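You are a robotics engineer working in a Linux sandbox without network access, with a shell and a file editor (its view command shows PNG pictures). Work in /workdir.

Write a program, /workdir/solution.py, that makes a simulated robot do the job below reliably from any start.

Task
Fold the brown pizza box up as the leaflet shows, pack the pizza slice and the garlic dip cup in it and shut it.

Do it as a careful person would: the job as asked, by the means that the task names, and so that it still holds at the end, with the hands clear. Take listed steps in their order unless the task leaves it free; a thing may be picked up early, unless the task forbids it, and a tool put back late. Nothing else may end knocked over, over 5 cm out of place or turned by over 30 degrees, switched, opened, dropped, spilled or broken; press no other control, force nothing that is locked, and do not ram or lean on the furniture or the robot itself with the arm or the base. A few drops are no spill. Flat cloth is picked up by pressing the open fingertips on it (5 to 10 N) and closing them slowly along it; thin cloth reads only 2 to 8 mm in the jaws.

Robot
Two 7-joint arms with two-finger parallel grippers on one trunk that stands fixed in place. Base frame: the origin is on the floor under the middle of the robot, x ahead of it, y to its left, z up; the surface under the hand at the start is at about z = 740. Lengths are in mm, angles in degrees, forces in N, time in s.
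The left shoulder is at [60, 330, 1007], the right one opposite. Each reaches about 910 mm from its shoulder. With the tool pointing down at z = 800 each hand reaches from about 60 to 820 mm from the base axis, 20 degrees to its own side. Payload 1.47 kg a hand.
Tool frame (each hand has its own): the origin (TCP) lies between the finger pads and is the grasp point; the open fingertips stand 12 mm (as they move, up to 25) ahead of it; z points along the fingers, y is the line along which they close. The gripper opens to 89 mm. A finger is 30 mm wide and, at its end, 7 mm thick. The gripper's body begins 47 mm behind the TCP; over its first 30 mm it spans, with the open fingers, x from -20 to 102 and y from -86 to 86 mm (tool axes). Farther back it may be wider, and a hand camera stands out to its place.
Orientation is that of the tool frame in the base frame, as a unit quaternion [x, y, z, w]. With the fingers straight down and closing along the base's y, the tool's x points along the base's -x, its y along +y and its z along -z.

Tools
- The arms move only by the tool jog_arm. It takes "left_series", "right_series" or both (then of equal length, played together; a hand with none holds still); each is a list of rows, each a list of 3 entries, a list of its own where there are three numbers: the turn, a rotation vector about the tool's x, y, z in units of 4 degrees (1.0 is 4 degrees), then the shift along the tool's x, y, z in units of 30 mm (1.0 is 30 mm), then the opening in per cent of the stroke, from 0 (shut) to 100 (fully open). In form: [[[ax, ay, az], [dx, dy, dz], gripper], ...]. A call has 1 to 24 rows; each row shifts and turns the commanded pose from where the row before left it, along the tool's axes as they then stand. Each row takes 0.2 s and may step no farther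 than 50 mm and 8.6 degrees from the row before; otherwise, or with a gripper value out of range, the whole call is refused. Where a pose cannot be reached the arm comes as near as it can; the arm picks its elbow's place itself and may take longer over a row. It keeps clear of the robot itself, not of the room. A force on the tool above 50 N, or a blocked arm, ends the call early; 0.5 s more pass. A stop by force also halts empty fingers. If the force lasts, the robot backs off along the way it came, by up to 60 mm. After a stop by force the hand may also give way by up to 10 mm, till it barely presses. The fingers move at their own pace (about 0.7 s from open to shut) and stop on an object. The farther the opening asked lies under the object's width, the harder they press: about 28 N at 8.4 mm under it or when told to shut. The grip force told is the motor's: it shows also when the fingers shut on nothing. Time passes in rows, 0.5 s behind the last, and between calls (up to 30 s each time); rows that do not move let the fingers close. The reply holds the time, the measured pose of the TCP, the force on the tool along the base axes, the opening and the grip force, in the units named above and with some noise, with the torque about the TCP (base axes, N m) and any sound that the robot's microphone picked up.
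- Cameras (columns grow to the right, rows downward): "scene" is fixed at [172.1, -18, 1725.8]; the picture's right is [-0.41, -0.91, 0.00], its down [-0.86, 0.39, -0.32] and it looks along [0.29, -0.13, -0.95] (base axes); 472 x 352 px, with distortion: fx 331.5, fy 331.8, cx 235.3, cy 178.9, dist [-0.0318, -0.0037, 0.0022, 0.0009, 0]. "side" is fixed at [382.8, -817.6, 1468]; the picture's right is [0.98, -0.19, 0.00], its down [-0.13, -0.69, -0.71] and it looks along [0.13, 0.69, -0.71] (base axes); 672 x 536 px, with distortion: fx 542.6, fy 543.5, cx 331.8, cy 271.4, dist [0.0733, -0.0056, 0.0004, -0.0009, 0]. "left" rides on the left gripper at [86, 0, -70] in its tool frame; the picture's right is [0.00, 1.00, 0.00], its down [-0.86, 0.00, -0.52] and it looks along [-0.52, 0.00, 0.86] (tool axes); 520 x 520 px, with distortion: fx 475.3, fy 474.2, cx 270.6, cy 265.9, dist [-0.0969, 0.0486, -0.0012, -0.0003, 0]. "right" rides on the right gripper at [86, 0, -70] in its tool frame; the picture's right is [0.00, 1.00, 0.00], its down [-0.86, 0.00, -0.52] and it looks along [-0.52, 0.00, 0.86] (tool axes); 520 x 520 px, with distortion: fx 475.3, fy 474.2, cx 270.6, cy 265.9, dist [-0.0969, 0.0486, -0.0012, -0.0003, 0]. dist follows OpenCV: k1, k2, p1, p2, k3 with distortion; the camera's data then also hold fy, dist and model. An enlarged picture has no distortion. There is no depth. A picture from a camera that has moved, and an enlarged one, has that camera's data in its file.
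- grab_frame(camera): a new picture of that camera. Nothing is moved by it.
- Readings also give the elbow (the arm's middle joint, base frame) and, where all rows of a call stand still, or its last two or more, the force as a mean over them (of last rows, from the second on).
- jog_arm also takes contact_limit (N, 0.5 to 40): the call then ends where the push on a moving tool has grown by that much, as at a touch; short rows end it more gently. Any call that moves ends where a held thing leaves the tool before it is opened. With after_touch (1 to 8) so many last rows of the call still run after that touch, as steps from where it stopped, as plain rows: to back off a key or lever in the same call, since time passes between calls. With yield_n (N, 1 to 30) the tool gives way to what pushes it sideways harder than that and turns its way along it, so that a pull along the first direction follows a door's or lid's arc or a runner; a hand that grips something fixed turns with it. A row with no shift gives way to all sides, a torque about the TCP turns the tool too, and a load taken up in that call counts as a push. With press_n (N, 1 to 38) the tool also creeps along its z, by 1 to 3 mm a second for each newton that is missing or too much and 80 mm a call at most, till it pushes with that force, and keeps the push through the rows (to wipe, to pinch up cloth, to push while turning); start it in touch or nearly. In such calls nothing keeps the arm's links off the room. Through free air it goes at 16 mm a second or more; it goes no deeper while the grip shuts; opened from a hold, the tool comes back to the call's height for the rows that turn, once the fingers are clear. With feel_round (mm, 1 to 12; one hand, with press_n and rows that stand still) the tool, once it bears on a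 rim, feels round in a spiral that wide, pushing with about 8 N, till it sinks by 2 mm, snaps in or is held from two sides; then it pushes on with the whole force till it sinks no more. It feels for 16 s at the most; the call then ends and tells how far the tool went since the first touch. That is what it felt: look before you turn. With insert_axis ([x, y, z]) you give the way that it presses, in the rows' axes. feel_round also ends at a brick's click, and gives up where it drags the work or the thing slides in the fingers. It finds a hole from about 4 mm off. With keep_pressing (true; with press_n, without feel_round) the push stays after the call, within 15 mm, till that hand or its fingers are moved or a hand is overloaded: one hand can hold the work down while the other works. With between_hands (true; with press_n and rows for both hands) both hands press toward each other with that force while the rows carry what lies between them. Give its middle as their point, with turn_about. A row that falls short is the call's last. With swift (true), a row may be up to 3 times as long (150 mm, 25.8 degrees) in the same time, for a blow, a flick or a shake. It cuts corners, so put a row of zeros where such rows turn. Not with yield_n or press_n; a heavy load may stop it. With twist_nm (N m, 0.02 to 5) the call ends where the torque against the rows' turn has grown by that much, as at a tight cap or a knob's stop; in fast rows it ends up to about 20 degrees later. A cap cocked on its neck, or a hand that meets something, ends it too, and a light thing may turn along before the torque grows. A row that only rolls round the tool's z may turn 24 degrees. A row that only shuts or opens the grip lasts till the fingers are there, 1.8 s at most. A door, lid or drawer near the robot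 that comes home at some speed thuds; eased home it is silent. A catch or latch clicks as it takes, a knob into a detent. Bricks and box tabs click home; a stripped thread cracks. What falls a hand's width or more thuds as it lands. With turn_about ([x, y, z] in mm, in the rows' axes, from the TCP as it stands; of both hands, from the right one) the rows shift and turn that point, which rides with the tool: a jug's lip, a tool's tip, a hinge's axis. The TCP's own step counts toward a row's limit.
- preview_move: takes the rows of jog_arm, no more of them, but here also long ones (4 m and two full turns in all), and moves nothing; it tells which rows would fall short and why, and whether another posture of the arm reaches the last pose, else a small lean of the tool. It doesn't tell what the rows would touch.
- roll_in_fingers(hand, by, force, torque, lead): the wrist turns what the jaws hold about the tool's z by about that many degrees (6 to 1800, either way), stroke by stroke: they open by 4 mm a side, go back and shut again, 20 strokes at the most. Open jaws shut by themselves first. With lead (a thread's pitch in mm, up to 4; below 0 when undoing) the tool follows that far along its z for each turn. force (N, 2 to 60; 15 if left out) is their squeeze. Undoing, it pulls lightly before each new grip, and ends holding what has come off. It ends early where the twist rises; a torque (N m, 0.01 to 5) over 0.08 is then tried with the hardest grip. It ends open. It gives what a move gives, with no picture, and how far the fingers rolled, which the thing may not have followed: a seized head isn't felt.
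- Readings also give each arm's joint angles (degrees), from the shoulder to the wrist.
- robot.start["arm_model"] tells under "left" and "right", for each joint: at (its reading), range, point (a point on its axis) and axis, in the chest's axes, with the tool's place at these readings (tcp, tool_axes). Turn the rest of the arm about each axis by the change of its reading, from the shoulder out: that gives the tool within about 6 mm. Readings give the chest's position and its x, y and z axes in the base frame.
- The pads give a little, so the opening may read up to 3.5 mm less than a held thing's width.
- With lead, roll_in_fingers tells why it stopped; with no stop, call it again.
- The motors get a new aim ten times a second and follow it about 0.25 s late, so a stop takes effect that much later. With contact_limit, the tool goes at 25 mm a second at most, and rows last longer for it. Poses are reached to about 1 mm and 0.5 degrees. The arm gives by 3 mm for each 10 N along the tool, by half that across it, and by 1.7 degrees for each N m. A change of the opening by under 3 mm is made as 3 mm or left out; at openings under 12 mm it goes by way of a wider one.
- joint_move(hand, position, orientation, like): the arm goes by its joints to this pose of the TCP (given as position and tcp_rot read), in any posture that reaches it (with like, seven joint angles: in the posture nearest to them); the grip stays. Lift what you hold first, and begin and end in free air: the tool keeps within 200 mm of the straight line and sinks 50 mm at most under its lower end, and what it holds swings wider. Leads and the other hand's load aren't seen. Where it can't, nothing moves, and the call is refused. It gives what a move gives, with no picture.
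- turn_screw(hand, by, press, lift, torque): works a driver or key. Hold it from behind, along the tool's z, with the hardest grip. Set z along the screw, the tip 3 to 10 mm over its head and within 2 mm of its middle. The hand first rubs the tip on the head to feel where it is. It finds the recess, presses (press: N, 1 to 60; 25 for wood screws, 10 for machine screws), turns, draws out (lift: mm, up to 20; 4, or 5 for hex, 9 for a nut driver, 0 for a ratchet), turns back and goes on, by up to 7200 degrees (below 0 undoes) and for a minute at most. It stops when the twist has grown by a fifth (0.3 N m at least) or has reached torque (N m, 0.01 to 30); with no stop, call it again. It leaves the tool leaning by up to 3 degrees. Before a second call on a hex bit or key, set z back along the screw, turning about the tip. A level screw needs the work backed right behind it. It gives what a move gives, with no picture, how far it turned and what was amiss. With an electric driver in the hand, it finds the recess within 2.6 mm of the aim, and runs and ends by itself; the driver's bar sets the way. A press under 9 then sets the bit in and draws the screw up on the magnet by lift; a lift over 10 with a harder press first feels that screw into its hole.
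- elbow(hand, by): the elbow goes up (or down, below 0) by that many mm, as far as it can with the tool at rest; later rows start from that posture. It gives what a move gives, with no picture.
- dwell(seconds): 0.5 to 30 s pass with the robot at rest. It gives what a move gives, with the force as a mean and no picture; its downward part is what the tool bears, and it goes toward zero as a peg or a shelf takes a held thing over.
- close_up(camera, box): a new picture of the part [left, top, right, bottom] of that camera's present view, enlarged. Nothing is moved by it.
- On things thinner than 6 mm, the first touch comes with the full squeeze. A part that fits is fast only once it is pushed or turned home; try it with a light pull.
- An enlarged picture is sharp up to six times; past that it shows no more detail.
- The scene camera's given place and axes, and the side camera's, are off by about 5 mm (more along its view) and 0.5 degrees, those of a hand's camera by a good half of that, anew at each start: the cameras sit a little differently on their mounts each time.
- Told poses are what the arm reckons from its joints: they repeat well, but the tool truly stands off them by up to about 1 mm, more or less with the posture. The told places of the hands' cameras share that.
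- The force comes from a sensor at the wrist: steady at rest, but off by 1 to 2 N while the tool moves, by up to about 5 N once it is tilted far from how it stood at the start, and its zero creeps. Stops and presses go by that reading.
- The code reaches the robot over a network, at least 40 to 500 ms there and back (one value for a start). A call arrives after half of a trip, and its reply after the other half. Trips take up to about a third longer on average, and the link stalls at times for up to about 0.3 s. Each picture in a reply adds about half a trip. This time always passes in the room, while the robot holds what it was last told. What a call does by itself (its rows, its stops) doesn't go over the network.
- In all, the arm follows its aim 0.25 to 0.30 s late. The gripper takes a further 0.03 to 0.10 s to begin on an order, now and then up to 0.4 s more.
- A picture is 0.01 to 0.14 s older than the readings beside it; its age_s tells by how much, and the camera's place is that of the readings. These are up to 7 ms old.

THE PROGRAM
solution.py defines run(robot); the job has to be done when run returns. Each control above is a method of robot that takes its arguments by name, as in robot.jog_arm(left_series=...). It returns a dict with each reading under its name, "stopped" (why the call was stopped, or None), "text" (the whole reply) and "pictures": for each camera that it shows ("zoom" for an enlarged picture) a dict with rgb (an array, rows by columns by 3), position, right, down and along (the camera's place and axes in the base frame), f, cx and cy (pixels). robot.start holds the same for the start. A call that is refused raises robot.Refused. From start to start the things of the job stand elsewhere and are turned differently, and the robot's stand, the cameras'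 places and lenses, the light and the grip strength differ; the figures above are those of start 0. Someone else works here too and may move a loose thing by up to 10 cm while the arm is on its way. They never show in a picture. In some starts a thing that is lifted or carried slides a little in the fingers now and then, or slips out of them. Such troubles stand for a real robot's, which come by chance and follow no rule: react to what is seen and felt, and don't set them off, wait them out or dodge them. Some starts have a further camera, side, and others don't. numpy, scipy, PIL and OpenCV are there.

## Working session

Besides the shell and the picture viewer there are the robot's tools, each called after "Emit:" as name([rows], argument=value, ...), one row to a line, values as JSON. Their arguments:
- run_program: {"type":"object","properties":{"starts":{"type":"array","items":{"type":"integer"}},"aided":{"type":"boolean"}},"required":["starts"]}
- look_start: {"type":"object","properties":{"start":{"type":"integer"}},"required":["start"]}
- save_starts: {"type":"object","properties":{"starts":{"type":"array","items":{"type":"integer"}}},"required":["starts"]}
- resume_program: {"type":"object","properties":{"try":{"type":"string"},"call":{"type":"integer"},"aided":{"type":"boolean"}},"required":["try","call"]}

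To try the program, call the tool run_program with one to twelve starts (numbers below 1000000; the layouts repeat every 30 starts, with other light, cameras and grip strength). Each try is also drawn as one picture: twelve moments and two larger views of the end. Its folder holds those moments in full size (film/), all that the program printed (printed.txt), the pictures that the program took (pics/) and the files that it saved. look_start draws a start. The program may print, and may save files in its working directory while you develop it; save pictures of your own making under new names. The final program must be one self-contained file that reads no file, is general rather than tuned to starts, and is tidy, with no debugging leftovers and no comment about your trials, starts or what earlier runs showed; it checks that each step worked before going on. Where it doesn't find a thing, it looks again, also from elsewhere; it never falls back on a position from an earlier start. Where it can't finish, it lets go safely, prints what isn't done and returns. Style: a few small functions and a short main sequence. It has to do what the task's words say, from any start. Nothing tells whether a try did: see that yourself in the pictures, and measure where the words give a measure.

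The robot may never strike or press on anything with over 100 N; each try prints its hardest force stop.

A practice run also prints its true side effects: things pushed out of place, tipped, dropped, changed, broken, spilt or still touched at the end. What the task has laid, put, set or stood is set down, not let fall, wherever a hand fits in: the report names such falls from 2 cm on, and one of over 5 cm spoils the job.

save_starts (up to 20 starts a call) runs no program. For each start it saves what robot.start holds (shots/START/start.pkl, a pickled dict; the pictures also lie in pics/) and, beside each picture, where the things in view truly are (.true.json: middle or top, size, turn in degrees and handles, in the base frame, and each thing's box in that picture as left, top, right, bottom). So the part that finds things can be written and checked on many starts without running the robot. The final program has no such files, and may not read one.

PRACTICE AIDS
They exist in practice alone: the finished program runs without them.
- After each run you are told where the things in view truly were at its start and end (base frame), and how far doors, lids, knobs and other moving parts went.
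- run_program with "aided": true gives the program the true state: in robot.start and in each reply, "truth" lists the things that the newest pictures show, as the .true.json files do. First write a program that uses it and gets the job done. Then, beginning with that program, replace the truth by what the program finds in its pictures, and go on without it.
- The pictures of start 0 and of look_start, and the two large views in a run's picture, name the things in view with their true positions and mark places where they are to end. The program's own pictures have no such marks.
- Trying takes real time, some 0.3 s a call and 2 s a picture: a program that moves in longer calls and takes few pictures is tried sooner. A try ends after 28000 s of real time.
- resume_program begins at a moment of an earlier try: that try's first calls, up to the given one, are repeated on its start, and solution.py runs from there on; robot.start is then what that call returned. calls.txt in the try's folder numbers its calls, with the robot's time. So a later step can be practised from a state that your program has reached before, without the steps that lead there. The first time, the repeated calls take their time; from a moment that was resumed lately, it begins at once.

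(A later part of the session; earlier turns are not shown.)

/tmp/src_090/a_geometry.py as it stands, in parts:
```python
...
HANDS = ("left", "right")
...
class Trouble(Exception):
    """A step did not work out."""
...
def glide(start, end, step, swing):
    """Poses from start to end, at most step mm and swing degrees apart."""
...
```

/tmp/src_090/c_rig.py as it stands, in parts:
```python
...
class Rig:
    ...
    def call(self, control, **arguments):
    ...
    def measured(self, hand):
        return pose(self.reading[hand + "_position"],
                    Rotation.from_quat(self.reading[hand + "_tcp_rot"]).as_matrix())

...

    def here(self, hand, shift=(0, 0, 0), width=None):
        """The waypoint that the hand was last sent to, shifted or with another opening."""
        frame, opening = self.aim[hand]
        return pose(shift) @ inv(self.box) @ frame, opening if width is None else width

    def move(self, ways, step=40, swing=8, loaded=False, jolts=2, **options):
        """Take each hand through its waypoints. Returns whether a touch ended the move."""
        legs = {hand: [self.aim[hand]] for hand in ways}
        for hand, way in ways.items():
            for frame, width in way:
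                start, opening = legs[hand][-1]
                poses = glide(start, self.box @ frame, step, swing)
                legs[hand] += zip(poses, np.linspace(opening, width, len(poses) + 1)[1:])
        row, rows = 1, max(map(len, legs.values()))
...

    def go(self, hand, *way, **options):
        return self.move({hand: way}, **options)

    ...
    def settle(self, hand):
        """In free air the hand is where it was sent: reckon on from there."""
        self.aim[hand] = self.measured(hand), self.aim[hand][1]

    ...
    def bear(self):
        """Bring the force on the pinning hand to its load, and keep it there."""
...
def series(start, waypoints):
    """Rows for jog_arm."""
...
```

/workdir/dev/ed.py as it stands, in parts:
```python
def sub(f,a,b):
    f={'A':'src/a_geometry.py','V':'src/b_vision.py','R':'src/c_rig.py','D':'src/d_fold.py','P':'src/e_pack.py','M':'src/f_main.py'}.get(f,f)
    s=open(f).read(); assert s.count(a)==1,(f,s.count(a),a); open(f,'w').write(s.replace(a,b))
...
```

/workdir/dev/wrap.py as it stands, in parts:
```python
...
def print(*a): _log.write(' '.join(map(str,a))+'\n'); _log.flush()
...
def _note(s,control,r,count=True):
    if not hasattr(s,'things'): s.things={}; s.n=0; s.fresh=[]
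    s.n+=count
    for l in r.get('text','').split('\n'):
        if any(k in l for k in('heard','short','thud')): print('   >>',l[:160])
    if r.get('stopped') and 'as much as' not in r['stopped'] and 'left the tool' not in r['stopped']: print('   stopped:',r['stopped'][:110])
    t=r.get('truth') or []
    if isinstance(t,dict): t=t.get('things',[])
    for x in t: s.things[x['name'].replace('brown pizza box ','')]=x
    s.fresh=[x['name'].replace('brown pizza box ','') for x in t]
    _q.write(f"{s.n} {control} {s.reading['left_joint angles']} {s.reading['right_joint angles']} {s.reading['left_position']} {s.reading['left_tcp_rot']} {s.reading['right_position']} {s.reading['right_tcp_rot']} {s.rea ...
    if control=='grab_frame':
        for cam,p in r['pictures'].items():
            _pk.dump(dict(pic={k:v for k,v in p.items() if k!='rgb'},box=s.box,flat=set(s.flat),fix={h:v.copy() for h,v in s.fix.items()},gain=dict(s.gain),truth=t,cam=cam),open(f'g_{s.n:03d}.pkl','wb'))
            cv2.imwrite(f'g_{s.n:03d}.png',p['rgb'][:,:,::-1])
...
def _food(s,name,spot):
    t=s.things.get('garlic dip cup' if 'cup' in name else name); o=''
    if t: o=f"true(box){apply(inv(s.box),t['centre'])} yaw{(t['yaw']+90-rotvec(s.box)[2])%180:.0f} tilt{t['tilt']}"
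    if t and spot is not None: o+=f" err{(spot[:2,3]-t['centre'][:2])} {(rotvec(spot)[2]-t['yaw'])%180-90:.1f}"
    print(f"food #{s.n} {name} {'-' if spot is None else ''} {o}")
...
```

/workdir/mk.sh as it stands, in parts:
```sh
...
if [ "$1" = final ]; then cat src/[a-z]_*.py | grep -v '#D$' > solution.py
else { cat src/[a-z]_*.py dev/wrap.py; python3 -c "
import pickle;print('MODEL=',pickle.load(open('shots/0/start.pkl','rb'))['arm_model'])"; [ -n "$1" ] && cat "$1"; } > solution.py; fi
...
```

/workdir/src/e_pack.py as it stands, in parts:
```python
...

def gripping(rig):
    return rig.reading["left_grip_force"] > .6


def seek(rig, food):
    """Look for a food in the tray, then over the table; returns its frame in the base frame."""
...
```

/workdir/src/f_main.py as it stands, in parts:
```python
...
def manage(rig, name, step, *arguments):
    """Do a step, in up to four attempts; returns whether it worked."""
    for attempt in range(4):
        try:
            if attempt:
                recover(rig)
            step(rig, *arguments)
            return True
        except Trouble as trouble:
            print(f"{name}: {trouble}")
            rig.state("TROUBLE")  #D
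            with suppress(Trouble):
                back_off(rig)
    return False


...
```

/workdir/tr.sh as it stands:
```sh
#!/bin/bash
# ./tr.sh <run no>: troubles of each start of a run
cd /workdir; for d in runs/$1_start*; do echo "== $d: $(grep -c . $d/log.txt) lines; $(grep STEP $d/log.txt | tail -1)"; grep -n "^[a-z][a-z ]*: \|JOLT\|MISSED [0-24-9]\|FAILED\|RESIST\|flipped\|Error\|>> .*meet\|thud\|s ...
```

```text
truly, at the end (base frame, mm): brown pizza box middle [456.0, -123.0, 741.0], turned 179.0 degrees; pizza slice middle [423.0, -133.0, 753.0], turned 179.0 degrees; brown pizza box inside top [456.0, -125.0, 743.0], turned 179.0 degrees; garlic dip cup middle [493.0, -131.0, 755.0], turned -82.0 degrees; brown pizza box wall top middle [458.0, -35.0, 790.0], turned to 81.4 degrees (shut 90.0, open 0.0); brown pizza box front wall middle [458.0, -31.0, 766.0], turned to 89.5 degrees (shut 90.0, open 0.0); brown pizza box inner wall middle [458.0, -38.0, 767.0], turned to 97.6 degrees (shut 90.0, open 0.0); brown pizza box lid flap middle [458.0, -43.0, 763.0], turned to 85.1 degrees (shut 90.0, open 0.0); brown pizza box left front ear middle [516.0, -36.0, 766.0], turned to 89.6 degrees (shut 90.0, open 0.0); brown pizza box right front ear middle [401.0, -33.0, 765.0], turned to 89.6 degrees (shut 90.0, open 0.0); brown pizza box lid middle [456.0, -130.0, 786.0], turned to 94.6 degrees (shut 90.0, open 0.0); brown pizza box right lid wing middle [376.0, -126.0, 767.0], turned to 94.8 degrees (shut 90.0, open 0.0); brown pizza box right side middle [370.0, -121.0, 766.0], turned to 90.7 degrees (shut 90.0, open 0.0); brown pizza box left lid wing middle [536.0, -130.0, 767.0], turned to 94.8 degrees (shut 90.0, open 0.0); brown pizza box left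 side middle [543.0, -125.0, 766.0], turned to 89.7 degrees (shut 90.0, open 0.0); brown pizza box back wall middle [454.0, -216.0, 766.0], turned to 87.5 degrees (shut 90.0, open 0.0)
truly, parts that move: brown pizza box back wall turns from 90 (shut) to 0 (open) degrees: -0 at the start, -0.1 to 90.5 on the way, 87.5 at the end; brown pizza box right back ear turns from 90 (shut) to 0 (open) degrees: 0 at the start, -65.2 to 150.6 on the way, 89.5 at the end; brown pizza box right side turns from 90 (shut) to 0 (open) degrees: 0 at the start, 0 to 156.7 on the way, 90.7 at the end; brown pizza box inner wall turns from 90 (shut) to 0 (open) degrees: 0 at the start, 0 to 109.1 on the way, 97.6 at the end; brown pizza box left back ear turns from 90 (shut) to 0 (open) degrees: 0 at the start, -44.2 to 149.9 on the way, 89.4 at the end; brown pizza box lid turns from 90 (shut) to 0 (open) degrees: 0 at the start, -1.4 to 94.7 on the way, 94.6 at the end; brown pizza box wall top turns from 90 (shut) to 0 (open) degrees: -0 at the start, -0.2 to 97.5 on the way, 81.4 at the end; brown pizza box left side turns from 90 (shut) to 0 (open) degrees: 0 at the start, 0 to 150.8 on the way, 89.7 at the end

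start 187: the program ran to its end; ended at 809 s after 452 calls; force stops 0; side effects: none; picture: runs/096_start187/film.png
truly, at the start (base frame, mm): brown pizza box middle [405.0, 31.0, 741.0], turned -154.0 degrees; pizza slice middle [632.0, 328.0, 750.0], turned -101.0 degrees; brown pizza box inside top [406.0, 29.0, 743.0], turned -154.0 degrees; garlic dip cup middle [461.0, 267.0, 752.0], turned -85.0 degrees; brown pizza box left front ear middle [454.0, 184.0, 741.0], turned to -0.0 degrees (shut 90.0, open 0.0); brown pizza box inner wall middle [332.0, 184.0, 741.0], turned to 0.0 degrees (shut 90.0, open 0.0); brown pizza box wall top middle [343.0, 160.0, 741.0], turned to -0.0 degrees (shut 90.0, open 0.0); brown pizza box back wall middle [455.0, -74.0, 741.0], turned to -0.0 degrees (shut 90.0, open 0.0); brown pizza box front wall middle [355.0, 135.0, 741.0], turned to -0.0 degrees (shut 90.0, open 0.0); brown pizza box right side middle [305.0, -17.0, 741.0], turned to 0.0 degrees (shut 90.0, open 0.0); brown pizza box right back ear middle [355.0, -121.0, 741.0], turned to 0.0 degrees (shut 90.0, open 0.0); brown pizza box left side middle [505.0, 78.0, 741.0], turned to 0.0 degrees (shut 90.0, open 0.0); brown pizza box left back ear middle [554.0, -26.0, 741.0], turned to 0.0 degrees (shut 90.0, open 0.0); brown pizza box lid middle [503.0, -174.0, 741.0], turned to 0.0 degrees (shut 90.0, open 0.0); brown pizza box right front ear middle [255.0, 89.0, 741.0], turned to -0.0 degrees (shut 90.0, open 0.0); brown pizza box right lid wing middle [413.0, -220.0, 741.0], turned to 0.0 degrees (shut 90.0, open 0.0)
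truly, at the end (base frame, mm): brown pizza box middle [444.0, -116.0, 741.0], turned -178.0 degrees; pizza slice middle [412.0, -129.0, 753.0], turned -178.0 degrees; brown pizza box inside top [444.0, -118.0, 743.0], turned -178.0 degrees; garlic dip cup middle [479.0, -123.0, 755.0], turned -54.0 degrees; brown pizza box wall top middle [441.0, -28.0, 790.0], turned to 80.8 degrees (shut 90.0, open 0.0); brown pizza box front wall middle [441.0, -25.0, 766.0], turned to 89.5 degrees (shut 90.0, open 0.0); brown pizza box inner wall middle [441.0, -32.0, 767.0], turned to 98.2 degrees (shut 90.0, open 0.0); brown pizza box lid flap middle [441.0, -36.0, 763.0], turned to 85.1 degrees (shut 90.0, open 0.0); brown pizza box right front ear middle [384.0, -30.0, 765.0], turned to 89.6 degrees (shut 90.0, open 0.0); brown pizza box left front ear middle [498.0, -26.0, 765.0], turned to 89.6 degrees (shut 90.0, open 0.0); brown pizza box lid middle [445.0, -123.0, 786.0], turned to 94.6 degrees (shut 90.0, open 0.0); brown pizza box right lid wing middle [364.0, -124.0, 767.0], turned to 95.2 degrees (shut 90.0, open 0.0); brown pizza box right side middle [358.0, -120.0, 766.0], turned to 90.1 degrees (shut 90.0, open 0.0); brown pizza box left side middle [531.0, -113.0, 766.0], turned to 90.2 degrees (shut 90.0, open 0.0); brown pizza box left lid wing middle [525.0, -118.0, 767.0], turned to 93.1 degrees (shut 90.0, open 0.0); brown pizza box back wall middle [448.0, -209.0, 766.0], turned to 87.5 degrees (shut 90.0, open 0.0)
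truly, parts that move: brown pizza box left front ear turns from 90 (shut) to 0 (open) degrees: -0 at the start, -51.8 to 144.8 on the way, 89.6 at the end; brown pizza box inner wall turns from 90 (shut) to 0 (open) degrees: 0 at the start, -1.8 to 105.1 on the way, 98.2 at the end; brown pizza box wall top turns from 90 (shut) to 0 (open) degrees: -0 at the start, -0.5 to 97 on the way, 80.8 at the end; brown pizza box back wall turns from 90 (shut) to 0 (open) degrees: -0 at the start, -0.3 to 90.5 on the way, 87.5 at the end; brown pizza box front wall turns from 90 (shut) to 0 (open) degrees: -0 at the start, -0.1 to 90.5 on the way, 89.5 at the end; brown pizza box right side turns from 90 (shut) to 0 (open) degrees: 0 at the start, 0 to 157.5 on the way, 90.1 at the end; brown pizza box right back ear turns from 90 (shut) to 0 (open) degrees: 0 at the start, -67.5 to 150.5 on the way, 89.4 at the end; brown pizza box left side turns from 90 (shut) to 0 (open) degrees: 0 at the start, 0 to 152.9 on the way, 90.2 at the end

start 188: the program ran to its end; ended at 1109 s after 524 calls; force stops 0; side effects: none; picture: runs/096_start188/film.png
truly, at the start (base frame, mm): brown pizza box middle [514.0, -96.0, 741.0], turned -165.0 degrees; pizza slice middle [538.0, 156.0, 750.0], turned 108.0 degrees; brown pizza box inside top [515.0, -98.0, 743.0], turned -165.0 degrees; garlic dip cup middle [488.0, 259.0, 752.0], turned 175.0 degrees; brown pizza box inner wall middle [471.0, 68.0, 741.0], turned to 0.0 degrees (shut 90.0, open 0.0); brown pizza box wall top middle [478.0, 42.0, 741.0], turned to -0.0 degrees (shut 90.0, open 0.0); brown pizza box front wall middle [485.0, 16.0, 741.0], turned to -0.0 degrees (shut 90.0, open 0.0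); brown pizza box right side middle [407.0, -124.0, 741.0], turned to 0.0 degrees (shut 90.0, open 0.0); brown pizza box right back ear middle [437.0, -236.0, 741.0], turned to 0.0 degrees (shut 90.0, open 0.0); brown pizza box right front ear middle [377.0, -11.0, 741.0], turned to -0.0 degrees (shut 90.0, open 0.0); brown pizza box back wall middle [544.0, -208.0, 741.0], turned to -0.0 degrees (shut 90.0, open 0.0); brown pizza box left front ear middle [591.0, 46.0, 741.0], turned to -0.0 degrees (shut 90.0, open 0.0); brown pizza box right lid wing middle [476.0, -344.0, 741.0], turned to 0.0 degrees (shut 90.0, open 0.0); brown pizza box lid middle [572.0, -315.0, 741.0], turned to 0.0 degrees (shut 90.0, open 0.0); brown pizza box left side middle [621.0, -68.0, 741.0], turned to 0.0 degrees (shut 90.0, open 0.0); brown pizza box left back ear middle [651.0, -179.0, 741.0], turned to 0.0 degrees (shut 90.0, open 0.0)
truly, at the end (base frame, mm): brown pizza box middle [514.0, -117.0, 741.0], turned -180.0 degrees; pizza slice middle [483.0, -119.0, 753.0], turned 0.0 degrees; brown pizza box inside top [514.0, -119.0, 743.0], turned -180.0 degrees; garlic dip cup middle [550.0, -124.0, 755.0], turned -156.0 degrees; brown pizza box wall top middle [513.0, -29.0, 790.0], turned to 81.5 degrees (shut 90.0, open 0.0); brown pizza box front wall middle [513.0, -25.0, 766.0], turned to 89.5 degrees (shut 90.0, open 0.0); brown pizza box inner wall middle [513.0, -32.0, 767.0], turned to 97.5 degrees (shut 90.0, open 0.0); brown pizza box lid flap middle [513.0, -37.0, 763.0], turned to 85.1 degrees (shut 90.0, open 0.0); brown pizza box left front ear middle [571.0, -28.0, 766.0], turned to 89.6 degrees (shut 90.0, open 0.0); brown pizza box right front ear middle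 [456.0, -29.0, 765.0], turned to 89.6 degrees (shut 90.0, open 0.0); brown pizza box lid middle [514.0, -124.0, 786.0], turned to 94.6 degrees (shut 90.0, open 0.0); brown pizza box right lid wing middle [433.0, -122.0, 767.0], turned to 95.3 degrees (shut 90.0, open 0.0); brown pizza box right side middle [428.0, -118.0, 766.0], turned to 90.9 degrees (shut 90.0, open 0.0); brown pizza box left lid wing middle [594.0, -121.0, 767.0], turned to 95.1 degrees (shut 90.0, open 0.0); brown pizza box left side middle [600.0, -117.0, 766.0], turned to 89.6 degrees (shut 90.0, open 0.0); brown pizza box back wall middle [514.0, -210.0, 766.0], turned to 87.5 degrees (shut 90.0, open 0.0)
truly, parts that move: brown pizza box inner wall turns from 90 (shut) to 0 (open) degrees: 0 at the start, -1.5 to 104.5 on the way, 97.5 at the end; brown pizza box wall top turns from 90 (shut) to 0 (open) degrees: -0 at the start, -0 to 97 on the way, 81.5 at the end; brown pizza box front wall turns from 90 (shut) to 0 (open) degrees: -0 at the start, -0.2 to 90.5 on the way, 89.5 at the end; brown pizza box right side turns from 90 (shut) to 0 (open) degrees: 0 at the start, 0 to 156.8 on the way, 90.9 at the end; brown pizza box right back ear turns from 90 (shut) to 0 (open) degrees: 0 at the start, -65.4 to 151.2 on the way, 89.5 at the end; brown pizza box right front ear turns from 90 (shut) to 0 (open) degrees: -0 at the start, -65.4 to 147.5 on the way, 89.6 at the end; brown pizza box back wall turns from 90 (shut) to 0 (open) degrees: -0 at the start, -0.1 to 90.5 on the way, 87.5 at the end; brown pizza box left front ear turns from 90 (shut) to 0 (open) degrees: -0 at the start, -28.6 to 145.9 on the way, 89.6 at the end

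start 189: the program ran to its end; ended at 892 s after 454 calls; force stops 0; side effects: none; picture: runs/096_start189/film.png
truly, at the start (base frame, mm): brown pizza box middle [532.0, -98.0, 741.0], turned 156.0 degrees; pizza slice middle [679.0, 131.0, 750.0], turned -132.0 degrees; brown pizza box inside top [531.0, -100.0, 743.0], turned 156.0 degrees; garlic dip cup middle [510.0, 240.0, 752.0], turned 73.0 degrees; brown pizza box right back ear middle [384.0, -159.0, 741.0], turned to 0.0 degrees (shut 90.0, open 0.0); brown pizza box back wall middle [485.0, -204.0, 741.0], turned to -0.0 degrees (shut 90.0, open 0.0); brown pizza box right side middle [431.0, -53.0, 741.0], turned to 0.0 degrees (shut 90.0, open 0.0); brown pizza box right lid wing middle [347.0, -267.0, 741.0], turned to 0.0 degrees (shut 90.0, open 0.0); brown pizza box lid middle [440.0, -305.0, 741.0], turned to 0.0 degrees (shut 90.0, open 0.0); brown pizza box left back ear middle [586.0, -248.0, 741.0], turned to 0.0 degrees (shut 90.0, open 0.0); brown pizza box left side middle [633.0, -143.0, 741.0], turned to 0.0 degrees (shut 90.0, open 0.0); brown pizza box right front ear middle [479.0, 54.0, 741.0], turned to -0.0 degrees (shut 90.0, open 0.0); brown pizza box left lid wing middle [531.0, -349.0, 741.0], turned to 0.0 degrees (shut 90.0, open 0.0); brown pizza box front wall middle [579.0, 8.0, 741.0], turned to -0.0 degrees (shut 90.0, open 0.0); brown pizza box wall top middle [590.0, 33.0, 741.0], turned to -0.0 degrees (shut 90.0, open 0.0); brown pizza box lid flap middle [397.0, -402.0, 741.0], turned to 0.0 degrees (shut 90.0, open 0.0)
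truly, at the end (base frame, mm): brown pizza box middle [520.0, -123.0, 741.0], turned 179.0 degrees; pizza slice middle [488.0, -136.0, 753.0], turned 179.0 degrees; brown pizza box inside top [520.0, -125.0, 743.0], turned 179.0 degrees; garlic dip cup middle [555.0, -131.0, 755.0], turned 103.0 degrees; brown pizza box wall top middle [521.0, -35.0, 790.0], turned to 81.0 degrees (shut 90.0, open 0.0); brown pizza box front wall middle [522.0, -32.0, 766.0], turned to 89.5 degrees (shut 90.0, open 0.0); brown pizza box inner wall middle [521.0, -39.0, 767.0], turned to 98.1 degrees (shut 90.0, open 0.0); brown pizza box lid flap middle [521.0, -43.0, 763.0], turned to 85.1 degrees (shut 90.0, open 0.0); brown pizza box right front ear middle [464.0, -34.0, 765.0], turned to 89.6 degrees (shut 90.0, open 0.0); brown pizza box left front ear middle [579.0, -36.0, 766.0], turned to 89.6 degrees (shut 90.0, open 0.0); brown pizza box lid middle [520.0, -130.0, 786.0], turned to 94.6 degrees (shut 90.0, open 0.0); brown pizza box right lid wing middle [440.0, -127.0, 767.0], turned to 94.9 degrees (shut 90.0, open 0.0); brown pizza box right side middle [434.0, -122.0, 766.0], turned to 90.5 degrees (shut 90.0, open 0.0); brown pizza box left lid wing middle [601.0, -129.0, 767.0], turned to 93.3 degrees (shut 90.0, open 0.0); brown pizza box left side middle [607.0, -125.0, 766.0], turned to 89.6 degrees (shut 90.0, open 0.0); brown pizza box back wall middle [519.0, -216.0, 766.0], turned to 87.5 degrees (shut 90.0, open 0.0)
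truly, parts that move: brown pizza box right back ear turns from 90 (shut) to 0 (open) degrees: 0 at the start, -63.7 to 152.6 on the way, 89.5 at the end; brown pizza box back wall turns from 90 (shut) to 0 (open) degrees: -0 at the start, -0.1 to 90.5 on the way, 87.5 at the end; brown pizza box right side turns from 90 (shut) to 0 (open) degrees: 0 at the start, 0 to 156.3 on the way, 90.5 at the end; brown pizza box right lid wing turns from 90 (shut) to 0 (open) degrees: 0 at the start, 0 to 160.8 on the way, 94.9 at the end; brown pizza box lid turns from 90 (shut) to 0 (open) degrees: 0 at the start, -1.5 to 94.7 on the way, 94.6 at the end; brown pizza box left back ear turns from 90 (shut) to 0 (open) degrees: 0 at the start, -27.9 to 150.2 on the way, 89.4 at the end; brown pizza box left side turns from 90 (shut) to 0 (open) degrees: 0 at the start, 0 to 146.8 on the way, 89.6 at the end; brown pizza box right front ear turns from 90 (shut) to 0 (open) degrees: -0 at the start, -63.7 to 145.6 on the way, 89.6 at the end

start 191: the program ran to its end; ended at 774 s after 428 calls; force stops 0; side effects: none; picture: runs/096_start191/film.png
truly, at the start (base frame, mm): brown pizza box middle [503.0, -161.0, 741.0], turned 167.0 degrees; pizza slice middle [543.0, 119.0, 750.0], turned 180.0 degrees; brown pizza box inside top [503.0, -162.0, 743.0], turned 167.0 degrees; garlic dip cup middle [413.0, 119.0, 752.0], turned 175.0 degrees; brown pizza box right front ear middle [423.0, -21.0, 741.0], turned to -0.0 degrees (shut 90.0, open 0.0); brown pizza box inner wall middle [543.0, 5.0, 741.0], turned to 0.0 degrees (shut 90.0, open 0.0); brown pizza box wall top middle [537.0, -21.0, 741.0], turned to -0.0 degrees (shut 90.0, open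 0.0); brown pizza box front wall middle [530.0, -48.0, 741.0], turned to -0.0 degrees (shut 90.0, open 0.0); brown pizza box right side middle [396.0, -135.0, 741.0], turned to 0.0 degrees (shut 90.0, open 0.0); brown pizza box right back ear middle [369.0, -247.0, 741.0], turned to 0.0 degrees (shut 90.0, open 0.0); brown pizza box back wall middle [476.0, -273.0, 741.0], turned to -0.0 degrees (shut 90.0, open 0.0); brown pizza box left front ear middle [638.0, -72.0, 741.0], turned to -0.0 degrees (shut 90.0, open 0.0); brown pizza box left side middle [611.0, -186.0, 741.0], turned to 0.0 degrees (shut 90.0, open 0.0); brown pizza box left back ear middle [584.0, -298.0, 741.0], turned to 0.0 degrees (shut 90.0, open 0.0); brown pizza box right lid wing middle [352.0, -360.0, 741.0], turned to 0.0 degrees (shut 90.0, open 0.0); brown pizza box lid middle [450.0, -381.0, 741.0], turned to 0.0 degrees (shut 90.0, open 0.0)
truly, at the end (base frame, mm): brown pizza box middle [454.0, -115.0, 741.0], turned -179.0 degrees; pizza slice middle [422.0, -127.0, 753.0], turned -179.0 degrees; brown pizza box inside top [454.0, -116.0, 743.0], turned -179.0 degrees; garlic dip cup middle [491.0, -120.0, 755.0], turned -134.0 degrees; brown pizza box wall top middle [453.0, -26.0, 790.0], turned to 81.6 degrees (shut 90.0, open 0.0); brown pizza box front wall middle [453.0, -23.0, 766.0], turned to 89.5 degrees (shut 90.0, open 0.0); brown pizza box inner wall middle [454.0, -30.0, 767.0], turned to 97.5 degrees (shut 90.0, open 0.0); brown pizza box lid flap middle [454.0, -34.0, 763.0], turned to 85.1 degrees (shut 90.0, open 0.0); brown pizza box right front ear middle [396.0, -27.0, 765.0], turned to 89.6 degrees (shut 90.0, open 0.0); brown pizza box left front ear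 middle [511.0, -26.0, 765.0], turned to 89.6 degrees (shut 90.0, open 0.0); brown pizza box lid middle [454.0, -122.0, 786.0], turned to 94.6 degrees (shut 90.0, open 0.0); brown pizza box right side middle [368.0, -115.0, 766.0], turned to 90.6 degrees (shut 90.0, open 0.0); brown pizza box right lid wing middle [374.0, -120.0, 767.0], turned to 95.1 degrees (shut 90.0, open 0.0); brown pizza box left lid wing middle [535.0, -118.0, 767.0], turned to 94.5 degrees (shut 90.0, open 0.0); brown pizza box left side middle [541.0, -114.0, 766.0], turned to 90.2 degrees (shut 90.0, open 0.0); brown pizza box back wall middle [455.0, -207.0, 766.0], turned to 87.5 degrees (shut 90.0, open 0.0)
truly, parts that move: brown pizza box right front ear turns from 90 (shut) to 0 (open) degrees: -0 at the start, -62.9 to 144.5 on the way, 89.6 at the end; brown pizza box inner wall turns from 90 (shut) to 0 (open) degrees: 0 at the start, -6.3 to 103.4 on the way, 97.5 at the end; brown pizza box wall top turns from 90 (shut) to 0 (open) degrees: -0 at the start, -0 to 96.9 on the way, 81.6 at the end; brown pizza box front wall turns from 90 (shut) to 0 (open) degrees: -0 at the start, -0.1 to 90.5 on the way, 89.5 at the end; brown pizza box right side turns from 90 (shut) to 0 (open) degrees: 0 at the start, 0 to 156 on the way, 90.6 at the end; brown pizza box right back ear turns from 90 (shut) to 0 (open) degrees: 0 at the start, -62.8 to 151.4 on the way, 89.5 at the end; brown pizza box back wall turns from 90 (shut) to 0 (open) degrees: -0 at the start, -1.2 to 90.5 on the way, 87.5 at the end; brown pizza box left front ear turns from 90 (shut) to 0 (open) degrees: -0 at the start, -41.1 to 144.1 on the way, 89.6 at the end

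start 192: the program ran to its end; ended at 938 s after 432 calls; force stops 0; side effects: none; picture: runs/096_start192/film.png
truly, at the start (base frame, mm): brown pizza box middle [456.0, -120.0, 741.0], turned 170.0 degrees; pizza slice middle [573.0, 193.0, 750.0], turned -77.0 degrees; brown pizza box inside top [455.0, -122.0, 743.0], turned 170.0 degrees; garlic dip cup middle [404.0, 149.0, 752.0], turned 108.0 degrees; brown pizza box back wall middle [436.0, -234.0, 741.0], turned to -0.0 degrees (shut 90.0, open 0.0); brown pizza box right side middle [347.0, -101.0, 741.0], turned to 0.0 degrees (shut 90.0, open 0.0); brown pizza box left side middle [565.0, -140.0, 741.0], turned to 0.0 degrees (shut 90.0, open 0.0); brown pizza box right back ear middle [327.0, -215.0, 741.0], turned to 0.0 degrees (shut 90.0, open 0.0); brown pizza box front wall middle [476.0, -6.0, 741.0], turned to -0.0 degrees (shut 90.0, open 0.0); brown pizza box left back ear middle [544.0, -253.0, 741.0], turned to 0.0 degrees (shut 90.0, open 0.0); brown pizza box inner wall middle [485.0, 47.0, 741.0], turned to 0.0 degrees (shut 90.0, open 0.0); brown pizza box wall top middle [480.0, 21.0, 741.0], turned to -0.0 degrees (shut 90.0, open 0.0); brown pizza box right front ear middle [367.0, 14.0, 741.0], turned to -0.0 degrees (shut 90.0, open 0.0); brown pizza box left front ear middle [585.0, -24.0, 741.0], turned to -0.0 degrees (shut 90.0, open 0.0); brown pizza box lid middle [416.0, -343.0, 741.0], turned to 0.0 degrees (shut 90.0, open 0.0); brown pizza box right lid wing middle [317.0, -329.0, 741.0], turned to 0.0 degrees (shut 90.0, open 0.0)
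truly, at the end (base frame, mm): brown pizza box middle [452.0, -120.0, 741.0], turned 178.0 degrees; pizza slice middle [420.0, -130.0, 753.0], turned 178.0 degrees; brown pizza box inside top [452.0, -121.0, 743.0], turned 178.0 degrees; garlic dip cup middle [486.0, -129.0, 755.0], turned 153.0 degrees; brown pizza box wall top middle [455.0, -31.0, 790.0], turned to 80.7 degrees (shut 90.0, open 0.0); brown pizza box front wall middle [455.0, -28.0, 766.0], turned to 89.5 degrees (shut 90.0, open 0.0); brown pizza box inner wall middle [455.0, -35.0, 767.0], turned to 98.4 degrees (shut 90.0, open 0.0); brown pizza box lid flap middle [455.0, -40.0, 763.0], turned to 85.1 degrees (shut 90.0, open 0.0); brown pizza box right front ear middle [398.0, -29.0, 765.0], turned to 89.6 degrees (shut 90.0, open 0.0); brown pizza box left front ear middle [512.0, -33.0, 766.0], turned to 89.6 degrees (shut 90.0, open 0.0); brown pizza box lid middle [452.0, -127.0, 786.0], turned to 94.6 degrees (shut 90.0, open 0.0); brown pizza box right side middle [366.0, -116.0, 766.0], turned to 91.2 degrees (shut 90.0, open 0.0); brown pizza box right lid wing middle [371.0, -121.0, 767.0], turned to 94.5 degrees (shut 90.0, open 0.0); brown pizza box left lid wing middle [532.0, -127.0, 767.0], turned to 94.3 degrees (shut 90.0, open 0.0); brown pizza box left side middle [538.0, -123.0, 766.0], turned to 89.7 degrees (shut 90.0, open 0.0); brown pizza box back wall middle [448.0, -212.0, 766.0], turned to 87.5 degrees (shut 90.0, open 0.0)
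truly, parts that move: brown pizza box back wall turns from 90 (shut) to 0 (open) degrees: -0 at the start, -0.1 to 90.5 on the way, 87.5 at the end; brown pizza box right side turns from 90 (shut) to 0 (open) degrees: 0 at the start, 0 to 156.4 on the way, 91.2 at the end; brown pizza box left side turns from 90 (shut) to 0 (open) degrees: 0 at the start, 0 to 148.2 on the way, 89.7 at the end; brown pizza box right back ear turns from 90 (shut) to 0 (open) degrees: 0 at the start, -64.2 to 153.3 on the way, 89.5 at the end; brown pizza box front wall turns from 90 (shut) to 0 (open) degrees: -0 at the start, -0.1 to 90.6 on the way, 89.5 at the end; brown pizza box left back ear turns from 90 (shut) to 0 (open) degrees: 0 at the start, -33.9 to 150.6 on the way, 89.4 at the end; brown pizza box inner wall turns from 90 (shut) to 0 (open) degrees: 0 at the start, -1.5 to 100.8 on the way, 98.4 at the end; brown pizza box wall top turns from 90 (shut) to 0 (open) degrees: -0 at the start, -0.3 to 97.1 on the way, 80.7 at the end

start 193: the program ran to its end; ended at 828 s after 426 calls; force stops 0; side effects: none; picture: runs/096_start193/film.png
truly, at the start (base frame, mm): brown pizza box middle [369.0, -182.0, 741.0], turned -178.0 degrees; pizza slice middle [493.0, 158.0, 750.0], turned 92.0 degrees; brown pizza box inside top [369.0, -183.0, 743.0], turned -178.0 degrees; garlic dip cup middle [434.0, 63.0, 752.0], turned -105.0 degrees; brown pizza box left lid wing middle [478.0, -407.0, 741.0], turned to 0.0 degrees (shut 90.0, open 0.0); brown pizza box left back ear middle [484.0, -293.0, 741.0], turned to 0.0 degrees (shut 90.0, open 0.0); brown pizza box lid middle [377.0, -408.0, 741.0], turned to 0.0 degrees (shut 90.0, open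 0.0); brown pizza box back wall middle [373.0, -297.0, 741.0], turned to -0.0 degrees (shut 90.0, open 0.0); brown pizza box lid flap middle [381.0, -514.0, 741.0], turned to 0.0 degrees (shut 90.0, open 0.0); brown pizza box left side middle [480.0, -178.0, 741.0], turned to 0.0 degrees (shut 90.0, open 0.0); brown pizza box right lid wing middle [277.0, -415.0, 741.0], turned to 0.0 degrees (shut 90.0, open 0.0); brown pizza box right back ear middle [263.0, -301.0, 741.0], turned to 0.0 degrees (shut 90.0, open 0.0); pizza box leaflet middle [728.0, -173.0, 873.0], turned -72.0 degrees; brown pizza box inner wall middle [363.0, -12.0, 741.0], turned to 0.0 degrees (shut 90.0, open 0.0); brown pizza box wall top middle [364.0, -39.0, 741.0], turned to -0.0 degrees (shut 90.0, open 0.0); brown pizza box left front ear middle [475.0, -60.0, 741.0], turned to -0.0 degrees (shut 90.0, open 0.0)
truly, at the end (base frame, mm): brown pizza box middle [450.0, -123.0, 741.0], turned 180.0 degrees; pizza slice middle [418.0, -125.0, 753.0], turned 0.0 degrees; brown pizza box inside top [450.0, -125.0, 743.0], turned 180.0 degrees; garlic dip cup middle [487.0, -131.0, 755.0], turned -49.0 degrees; brown pizza box wall top middle [450.0, -35.0, 790.0], turned to 82.0 degrees (shut 90.0, open 0.0); brown pizza box front wall middle [450.0, -32.0, 766.0], turned to 89.5 degrees (shut 90.0, open 0.0); brown pizza box inner wall middle [450.0, -39.0, 767.0], turned to 97.0 degrees (shut 90.0, open 0.0); brown pizza box lid flap middle [450.0, -43.0, 763.0], turned to 85.1 degrees (shut 90.0, open 0.0); brown pizza box left front ear middle [508.0, -35.0, 766.0], turned to 89.6 degrees (shut 90.0, open 0.0); brown pizza box right front ear middle [393.0, -35.0, 765.0], turned to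 89.6 degrees (shut 90.0, open 0.0); brown pizza box lid middle [450.0, -131.0, 786.0], turned to 94.6 degrees (shut 90.0, open 0.0); brown pizza box left lid wing middle [530.0, -129.0, 767.0], turned to 96.5 degrees (shut 90.0, open 0.0); brown pizza box left side middle [536.0, -124.0, 766.0], turned to 90.0 degrees (shut 90.0, open 0.0); brown pizza box right lid wing middle [369.0, -128.0, 767.0], turned to 95.1 degrees (shut 90.0, open 0.0); brown pizza box right side middle [364.0, -123.0, 766.0], turned to 90.5 degrees (shut 90.0, open 0.0); brown pizza box back wall middle [449.0, -216.0, 766.0], turned to 87.5 degrees (shut 90.0, open 0.0)
truly, parts that move: brown pizza box left lid wing turns from 90 (shut) to 0 (open) degrees: 0 at the start, 0 to 164.2 on the way, 96.5 at the end; brown pizza box left back ear turns from 90 (shut) to 0 (open) degrees: 0 at the start, -59.1 to 149.3 on the way, 89.4 at the end; brown pizza box lid turns from 90 (shut) to 0 (open) degrees: 0 at the start, -1.4 to 94.7 on the way, 94.6 at the end; brown pizza box back wall turns from 90 (shut) to 0 (open) degrees: -0 at the start, -1.4 to 90.5 on the way, 87.5 at the end; brown pizza box lid flap turns from 90 (shut) to 0 (open) degrees: 0 at the start, 0 to 116.6 on the way, 85.1 at the end; brown pizza box left side turns from 90 (shut) to 0 (open) degrees: 0 at the start, 0 to 155 on the way, 90 at the end; brown pizza box right lid wing turns from 90 (shut) to 0 (open) degrees: 0 at the start, 0 to 161.4 on the way, 95.1 at the end; brown pizza box right back ear turns from 90 (shut) to 0 (open) degrees: 0 at the start, -66.1 to 151.5 on the way, 89.5 at the end
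```

```bash
cd /workdir; W=130 ./tr.sh 096 | grep -v ":end " | sed 's/ lines; STEP 18//'
```

```text
== runs/096_start180: 255  #503 t=920 at [ 461.  -118.5] 1
213:pack the slice: stopped in row 8 (left hand): the held thing left the tool; the commanded pose is now the measured one
220:pack the slice: the pizza slice is not between the fingers
== runs/096_start181: 234  #427 t=785 at [ 451.1 -118.5] -0
== runs/096_start183: 239  #446 t=1011 at [ 451. -137.] 1
== runs/096_start184: 235  #430 t=880 at [ 464.  -116.2] -0
== runs/096_start185: 252  #479 t=868 at [ 462.3 -113.8] 1
199:MISSED 2   #351 t=641 box[  0.1 -12.4] yaw0.5 tilt30 | Rs=91 Ls=90 fw=90 wt=80 iw=99 Rbe=87 Lbe=85 bw=30 Rw=94 Lw=94 fl=69
215:pack the cup: stopped in row 14 (left hand): the held thing left the tool; the commanded pose is now the measured one
226:pack the cup: the dip cup is not in its place
== runs/096_start186: 227  #398 t=760 at [ 456.2 -123.4] -1
== runs/096_start187: 241  #452 t=809 at [ 442.8 -116.5] 2
== runs/096_start188: 260  #524 t=1109 at [ 513.5 -116.9] 0
215:pack the slice: the pizza slice is not in its place
225:pack the slice: the pizza slice is not in its place
== runs/096_start189: 242  #454 t=892 at [ 519.9 -123.9] -1
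== runs/096_start191: 236  #428 t=774 at [ 453.  -114.5] 1
201:MISSED 6   #353 t=640 box[ 0.6 -9.7] yaw-0.5 tilt27 | Rs=91 Ls=90 fw=90 wt=82 iw=98 Rbe=86 Lbe=85 bw=27 Rw=95 Lw=95 fl=68
== runs/096_start192: 237  #432 t=938 at [ 451.3 -120.6] -2
202:pack the slice: stopped in row 3 (left hand): the held thing left the tool; the commanded pose is now the measured one
== runs/096_start193: 235  #426 t=828 at [ 450.2 -123.2] -1
```

```bash
cd /workdir; p(){ sed -n "/STEP $2/,/STEP $3/p" runs/096_start$1/log.txt | grep -v "^locate\|^survey\|^TROUBLE\|^STEP" | cut -d'|' -f1 | sed 's/pizza slice//; s/dip cup//; s/true(box)//; s/; the commanded.*//' | cut -c1-110; }; echo 188; p 188 15 16; echo 185; p 185 16 17; echo 180; p 180 15 16; echo 192; p 192 15 16
```

```text
188
food #392   [ 23.8 274.7  10. ] yaw18 tilt0 err[5. 1.] 1.3
food #394   [ 23.8 274.7  10. ] yaw18 tilt0 err[7.3 2.1] 0.4
grip 2.6   L p[ 28.6 275.8  27.7] e[-0.2  0.1  0.9] F[-0.5 -0.5  2.8] g48.4 
down 2.4   L p[ 19.1 258.6  29.9] e[0. 0. 0.] F[-0.3 -0.2  0.6] g48.0 
food #407   [ 14.5 258.5  10. ] yaw2 tilt0 err[5.  0.1] 0.9
pack the slice: the  is not in its place
food #427   [ 14.5 258.4  10. ] yaw2 tilt0 err[ 5. -0.] 0.9
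food #429   [ 14.5 258.4  10. ] yaw2 tilt0 err[7. 0.] 0.9
grip 2.7   L p[ 19.4 258.5  28.7] e[-0.   0.1  1.9] F[-0.1 -0.8  2.6] g48.4 
down 2.7   L p[  5.5 233.   32.6] e[0. 0. 0.] F[ 0.1 -0.7 -0.4] g48.0 
food #442   [  1.8 234.6  10. ] yaw157 tilt0 err[ 4.7 -0.7] 1.2
pack the slice: the  is not in its place
food #462   [  1.3 234.8  10. ] yaw157 tilt0 err[ 5.5 -1.2] 1.2
food #464   [  1.3 234.8  10. ] yaw157 tilt0 err[ 7.5 -2.2] 1.7
grip 2.9   L p[  6.4 233.   27. ] e[-0.4 -0.6  0.2] F[ 0.6 -1.   2.5] g48.4 
over 2.4   L p[-32.3  -6.8  44.5] e[-0.3 -0.8 -0.9] F[-0.3 -0.5 -0.7] g48.0 
down 2.4   L p[-31.5  -6.6  30.9] e[0. 0. 0.] F[ 0.1 -0.7  0.2] g48.0 
food #473   [-31.2  -2.3  13. ] yaw90 tilt0 err[ 0. -4.] 2.6
185
food #383   [-53.6 193.4  12. ] yaw25 tilt0 err[1. 0.] 64.0
food #385  - [-53.6 193.4  12. ] yaw25 tilt0
grip 18.1  L p[-53.  195.   29.1] e[-0.4  1.6  1.1] F[-0.1 -0.2  0.2] g47.3 
pack the cup: stopped in row 14 (left hand): the held thing left the tool
food #409   [ 46.4 116.4  23. ] yaw92 tilt48 err[-1.  1.] 87.0
food #411  - [ 46.4 116.4  23. ] yaw92 tilt48
grip 18.0  L p[ 45.1 116.7  28.5] e[-0.3 -0.7  0.5] F[ 0.1 -0.2  0.2] g47.3 
over 18.2  L p[35.5 -7.  47.7] e[-0.5 -1.   1.1] F[-0.5 -0.3  0.3] g47.3 
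down 18.0  L p[35.9 -6.9 31.6] e[0. 0. 0.] F[ 0.1 -0.   0.9] g47.3 
food #420   [53.2 -5.7 15. ] yaw179 tilt0 err[ 1. -1.] 26.6
pack the cup: the  is not in its place
food #436   [53.8 -5.4 15. ] yaw179 tilt0 err[-1.  0.] 0.0
food #438   [53.8 -5.4 15. ] yaw179 tilt0 err[-8.2 -1.4] -71.6
grip 17.8  L p[52.7 -6.  29.5] e[-0.1 -0.6  1.5] F[-0.3  0.   2.6] g47.6 
over 17.6  L p[35.6 -6.6 47.6] e[-0.4 -0.6  1. ] F[-0.1  0.  -0.1] g47.6 
down 17.6  L p[36.  -6.3 31. ] e[ 0.  -0.3  0.4] F[ 0.2 -0.2 -0.1] g47.6 
food #447   [36.3 -6.4 15. ] yaw179 tilt0 err[ 0. -1.] 0.0
180
food #390   [212.1 176.6  10. ] yaw176 tilt0 err[-5. -0.] 0.3
food #392   [212.1 176.6  10. ] yaw176 tilt0 err[-2.9 -0. ] 0.3
grip 3.2   L p[206.7 177.4  25.9] e[-0.5  0.9 -0.9] F[ 0.5 -0.2  2.5] g48.8 
pack the slice: stopped in row 8 (left hand): the held thing left the tool
food #416   [146.2 171.5  10. ] yaw156 tilt0 err[-3.9  1.4] 0.6
food #418   [146.2 171.5  10. ] yaw156 tilt0 err[-1.9  1.4] 0.6
grip 0.1   L p[143.5 173.6  27.5] e[-0.2  0.1 -0.1] F[-0.5  0.5  0.1] g56.8 
pack the slice: the  is not between the fingers
food #441   [147.2 172.4  10. ] yaw158 tilt0 err[-5.1  1.4] 0.8
food #443   [147.2 172.4  10. ] yaw158 tilt0 err[-2.  0.] 0.8
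grip 2.8   L p[143.1 175.3  28.3] e[0.9 1.5 1.5] F[-0.2  0.8  2.8] g47.9 
over 2.5   L p[-31.1  -6.1  45.4] e[ 0.9 -0.1 -0. ] F[-0.7  0.5 -0.1] g47.9 
down 2.4   L p[-29.8  -6.1  31.1] e[0. 0. 0.] F[-0.6  0.1  0.5] g47.9 
food #452   [-29.8 -11.6  13. ] yaw90 tilt0 err[-1.  5.] -1.0
192
food #343   [108.7 319.6  10. ] yaw15 tilt0 err[-4.2 -1.3] 0.4
food #345   [108.7 319.6  10. ] yaw15 tilt0 err[-1.8 -0.9] 1.0
grip 5.1   L p[104.8 318.8  25.6] e[-0.1 -0.1 -0.2] F[0.4 0.3 0.3] g48.8 
pack the slice: stopped in row 3 (left hand): the held thing left the tool
food #369   [108.3 320.6  10. ] yaw16 tilt0 err[-4.5 -1.1] 0.0
food #371   [108.3 320.6  10. ] yaw16 tilt0 err[-1.9 -1.2] 0.0
grip 2.3   L p[103.8 318.5  26.3] e[ 0.  -0.8 -0.5] F[-0.4  0.5  2. ] g47.6 
over 1.1   L p[-32.   -6.9  44.9] e[-0.  -0.9 -0.5] F[-0.6  0.2 -0.9] g47.6 
down 2.2   L p[-31.9  -6.3  29.3] e[ 0.1 -0.3 -0.1] F[-0.5  0.5 -0.8] g47.6 
food #381   [-30.3 -10.5  13. ] yaw90 tilt0 err[-1.  3.] -0.6
```

```bash
cd /workdir; cp -r src /tmp/src_096; python3 - <<'P'
import sys; sys.path.insert(0,'dev')
from ed import *
s=open('src/c_rig.py').read()
a=s.index('    def move(self'); b=s.index('    def go(self')
new='''    def move(self, ways, step=40, swing=8, loaded=False, stops=6, **options):
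        """Take each hand through its waypoints. Returns whether a touch ended the move."""
        legs = {hand: [self.aim[hand]] for hand in ways}
        for hand, way in ways.items():
            for frame, width in way:
                start, opening = legs[hand][-1]
                poses = glide(start, self.box @ frame, step, swing)
                legs[hand] += zip(poses, np.linspace(opening, width, len(poses) + 1)[1:])
        rows = max(map(len, legs.values()))
        for row in range(1, rows, 24):
            stopped, done = self.jog({hand: (leg + leg[-1:] * rows)[row:min(row + 24, rows)]
                                      for hand, leg in legs.items()}, **options)
            if not stopped:
                continue
            if "as much as was asked" in stopped:
                return True
            if stops and self.holding and self.holding[0] in stopped and self.holding[0] not in ways:
                print("   JOLT")  #D
                self.settle(self.holding[0])  # a jolt of the card has made the pinning hand give way
                self.bear()
            elif not stops or "left the tool" not in stopped or (loaded and not all(map(self.gripping, ways))):
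                raise Trouble(stopped)
            rest = {hand: [(inv(self.box) @ frame, width) for frame, width in leg[row + done - 1:] or leg[-1:]]
                    for hand, leg in legs.items()}
            return self.move(rest, step, swing, loaded, stops - 1, **options)
        return False

    def jog(self, parts, **options):
        """Play one row for each waypoint, given in the base frame; returns why and in which row it stopped."""
        reply = self.call("jog_arm", **options, **{
            hand + "_series": series(self.aim[hand][0], part) for hand, part in parts.items()})
        stopped = reply["stopped"]
        row = re.search(r"row (\\d+)", stopped or "")
        done = int(row[1]) if row else 24
        for hand, part in parts.items():
            frame, width = part[:done][-1]
            short = "out of reach" in reply["text"] and norm((self.measured(hand) - frame)[:3, 3]) > 8
            self.aim[hand] = (self.measured(hand) if stopped or short or "press_n" in options else frame), width
            if short:
                raise Trouble(f"the {hand} arm does not reach")
        return stopped, done

'''
s=s[:a]+new+s[b:]
s=s.replace('''    def here(self''','''    def gripping(self, hand):
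        return self.reading[hand + "_grip_force"] > .6

    def here(self''')
open('src/c_rig.py','w').write(s)
sub('P','''def gripping(rig):
    return rig.reading["left_grip_force"] > .6


''','')
s=open('src/e_pack.py').read().replace('gripping(rig)','rig.gripping("left")'); open('src/e_pack.py','w').write(s)
sub('M','''"""Do a step, in up to four attempts; returns whether it worked."""
    for attempt in range(4):''','''"""Do a step, in several attempts if need be; returns whether it worked."""
    for attempt in range(7):''')
s=open('dev/wrap.py').read()
s=s.replace(""" and 'left the tool' not in r['stopped']: print('   stopped:',r['stopped'][:110])""",""": print('   LEFT' if 'left the tool' in r['stopped'] else '   stopped:',f'#{s.n}',r['stopped'][11:30 if 'left the tool' in r['stopped'] else 110],[(s.reading[h+'_grip_width'],s.reading[h+'_grip_force']) for h in HANDS])""")
open('dev/wrap.py','w').write(s)
P
grep -n "gripping" src/*; ./mk.sh dev/t1.py; FAST=1 python3 dev/mock2.py 3 2>&1 | tail -3; ./rs.sh 17 096_start188:15
```

```text
src/c_rig.py:53:    def gripping(self, hand):
src/c_rig.py:81:            elif not stops or "left the tool" not in stopped or (loaded and not all(map(self.gripping, ways))):
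src/e_pack.py:69:    if not rig.gripping("left"):
src/e_pack.py:89:        if not rig.gripping("left"):  # what is still held is set down where it is
3 calls 457 time 676 close  short []
resume 096_start188 call 384
```

Emit:
resume_program(try="096_start188", call=384, aided=true)

```text
start 188: the program ran to its end; ended at 912 s after 40 calls; force stops 0; side effects: none; picture: runs/097_start188/film.png
truly, at the start (base frame, mm): brown pizza box middle [514.0, -96.0, 741.0], turned -165.0 degrees; pizza slice middle [538.0, 156.0, 750.0], turned 108.0 degrees; brown pizza box inside top [515.0, -98.0, 743.0], turned -165.0 degrees; garlic dip cup middle [488.0, 259.0, 752.0], turned 175.0 degrees; brown pizza box inner wall middle [471.0, 68.0, 741.0], turned to 0.0 degrees (shut 90.0, open 0.0); brown pizza box wall top middle [478.0, 42.0, 741.0], turned to -0.0 degrees (shut 90.0, open 0.0); brown pizza box front wall middle [485.0, 16.0, 741.0], turned to -0.0 degrees (shut 90.0, open 0.0); brown pizza box right side middle [407.0, -124.0, 741.0], turned to 0.0 degrees (shut 90.0, open 0.0); brown pizza box right back ear middle [437.0, -236.0, 741.0], turned to 0.0 degrees (shut 90.0, open 0.0); brown pizza box right front ear middle [377.0, -11.0, 741.0], turned to -0.0 degrees (shut 90.0, open 0.0); brown pizza box back wall middle [544.0, -208.0, 741.0], turned to -0.0 degrees (shut 90.0, open 0.0); brown pizza box left front ear middle [591.0, 46.0, 741.0], turned to -0.0 degrees (shut 90.0, open 0.0); brown pizza box right lid wing middle [476.0, -344.0, 741.0], turned to 0.0 degrees (shut 90.0, open 0.0); brown pizza box lid middle [572.0, -315.0, 741.0], turned to 0.0 degrees (shut 90.0, open 0.0); brown pizza box left side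 middle [621.0, -68.0, 741.0], turned to 0.0 degrees (shut 90.0, open 0.0); brown pizza box left back ear middle [651.0, -179.0, 741.0], turned to 0.0 degrees (shut 90.0, open 0.0)
truly, at the end (base frame, mm): brown pizza box middle [514.0, -119.0, 741.0], turned -180.0 degrees; pizza slice middle [484.0, -118.0, 753.0], turned 0.0 degrees; brown pizza box inside top [514.0, -121.0, 743.0], turned -180.0 degrees; garlic dip cup middle [550.0, -124.0, 755.0], turned -155.0 degrees; brown pizza box lid flap middle [515.0, -398.0, 873.0], turned to 68.5 degrees (shut 90.0, open 0.0); brown pizza box wall top middle [513.0, -30.0, 790.0], turned to 81.5 degrees (shut 90.0, open 0.0); brown pizza box inner wall middle [513.0, -34.0, 767.0], turned to 97.6 degrees (shut 90.0, open 0.0); brown pizza box front wall middle [513.0, -27.0, 766.0], turned to 89.5 degrees (shut 90.0, open 0.0); brown pizza box left front ear middle [571.0, -30.0, 766.0], turned to 89.6 degrees (shut 90.0, open 0.0); brown pizza box right front ear middle [456.0, -31.0, 765.0], turned to 89.6 degrees (shut 90.0, open 0.0); brown pizza box right side middle [428.0, -119.0, 766.0], turned to 90.9 degrees (shut 90.0, open 0.0); brown pizza box left side middle [600.0, -119.0, 766.0], turned to 89.4 degrees (shut 90.0, open 0.0); brown pizza box lid middle [515.0, -326.0, 810.0], turned to -0.9 degrees (shut 90.0, open 0.0); brown pizza box right lid wing middle [434.0, -320.0, 828.0], turned to 95.3 degrees (shut 90.0, open 0.0); brown pizza box left lid wing middle [595.0, -319.0, 828.0], turned to 95.2 degrees (shut 90.0, open 0.0); brown pizza box left back ear middle [574.0, -208.0, 766.0], turned to 86.8 degrees (shut 90.0, open 0.0)
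truly, parts that move: brown pizza box inner wall turns from 90 (shut) to 0 (open) degrees: 0 at the start, -1.5 to 104.5 on the way, 97.6 at the end; brown pizza box wall top turns from 90 (shut) to 0 (open) degrees: -0 at the start, -0 to 97 on the way, 81.5 at the end; brown pizza box front wall turns from 90 (shut) to 0 (open) degrees: -0 at the start, -0.2 to 90.5 on the way, 89.5 at the end; brown pizza box right side turns from 90 (shut) to 0 (open) degrees: 0 at the start, 0 to 156.8 on the way, 90.9 at the end; brown pizza box right back ear turns from 90 (shut) to 0 (open) degrees: 0 at the start, -65.4 to 151.2 on the way, 86.8 at the end; brown pizza box right front ear turns from 90 (shut) to 0 (open) degrees: -0 at the start, -65.4 to 147.5 on the way, 89.6 at the end; brown pizza box back wall turns from 90 (shut) to 0 (open) degrees: -0 at the start, -0.1 to 86.5 on the way, 31.3 at the end; brown pizza box left front ear turns from 90 (shut) to 0 (open) degrees: -0 at the start, -28.6 to 145.9 on the way, 89.6 at the end
```

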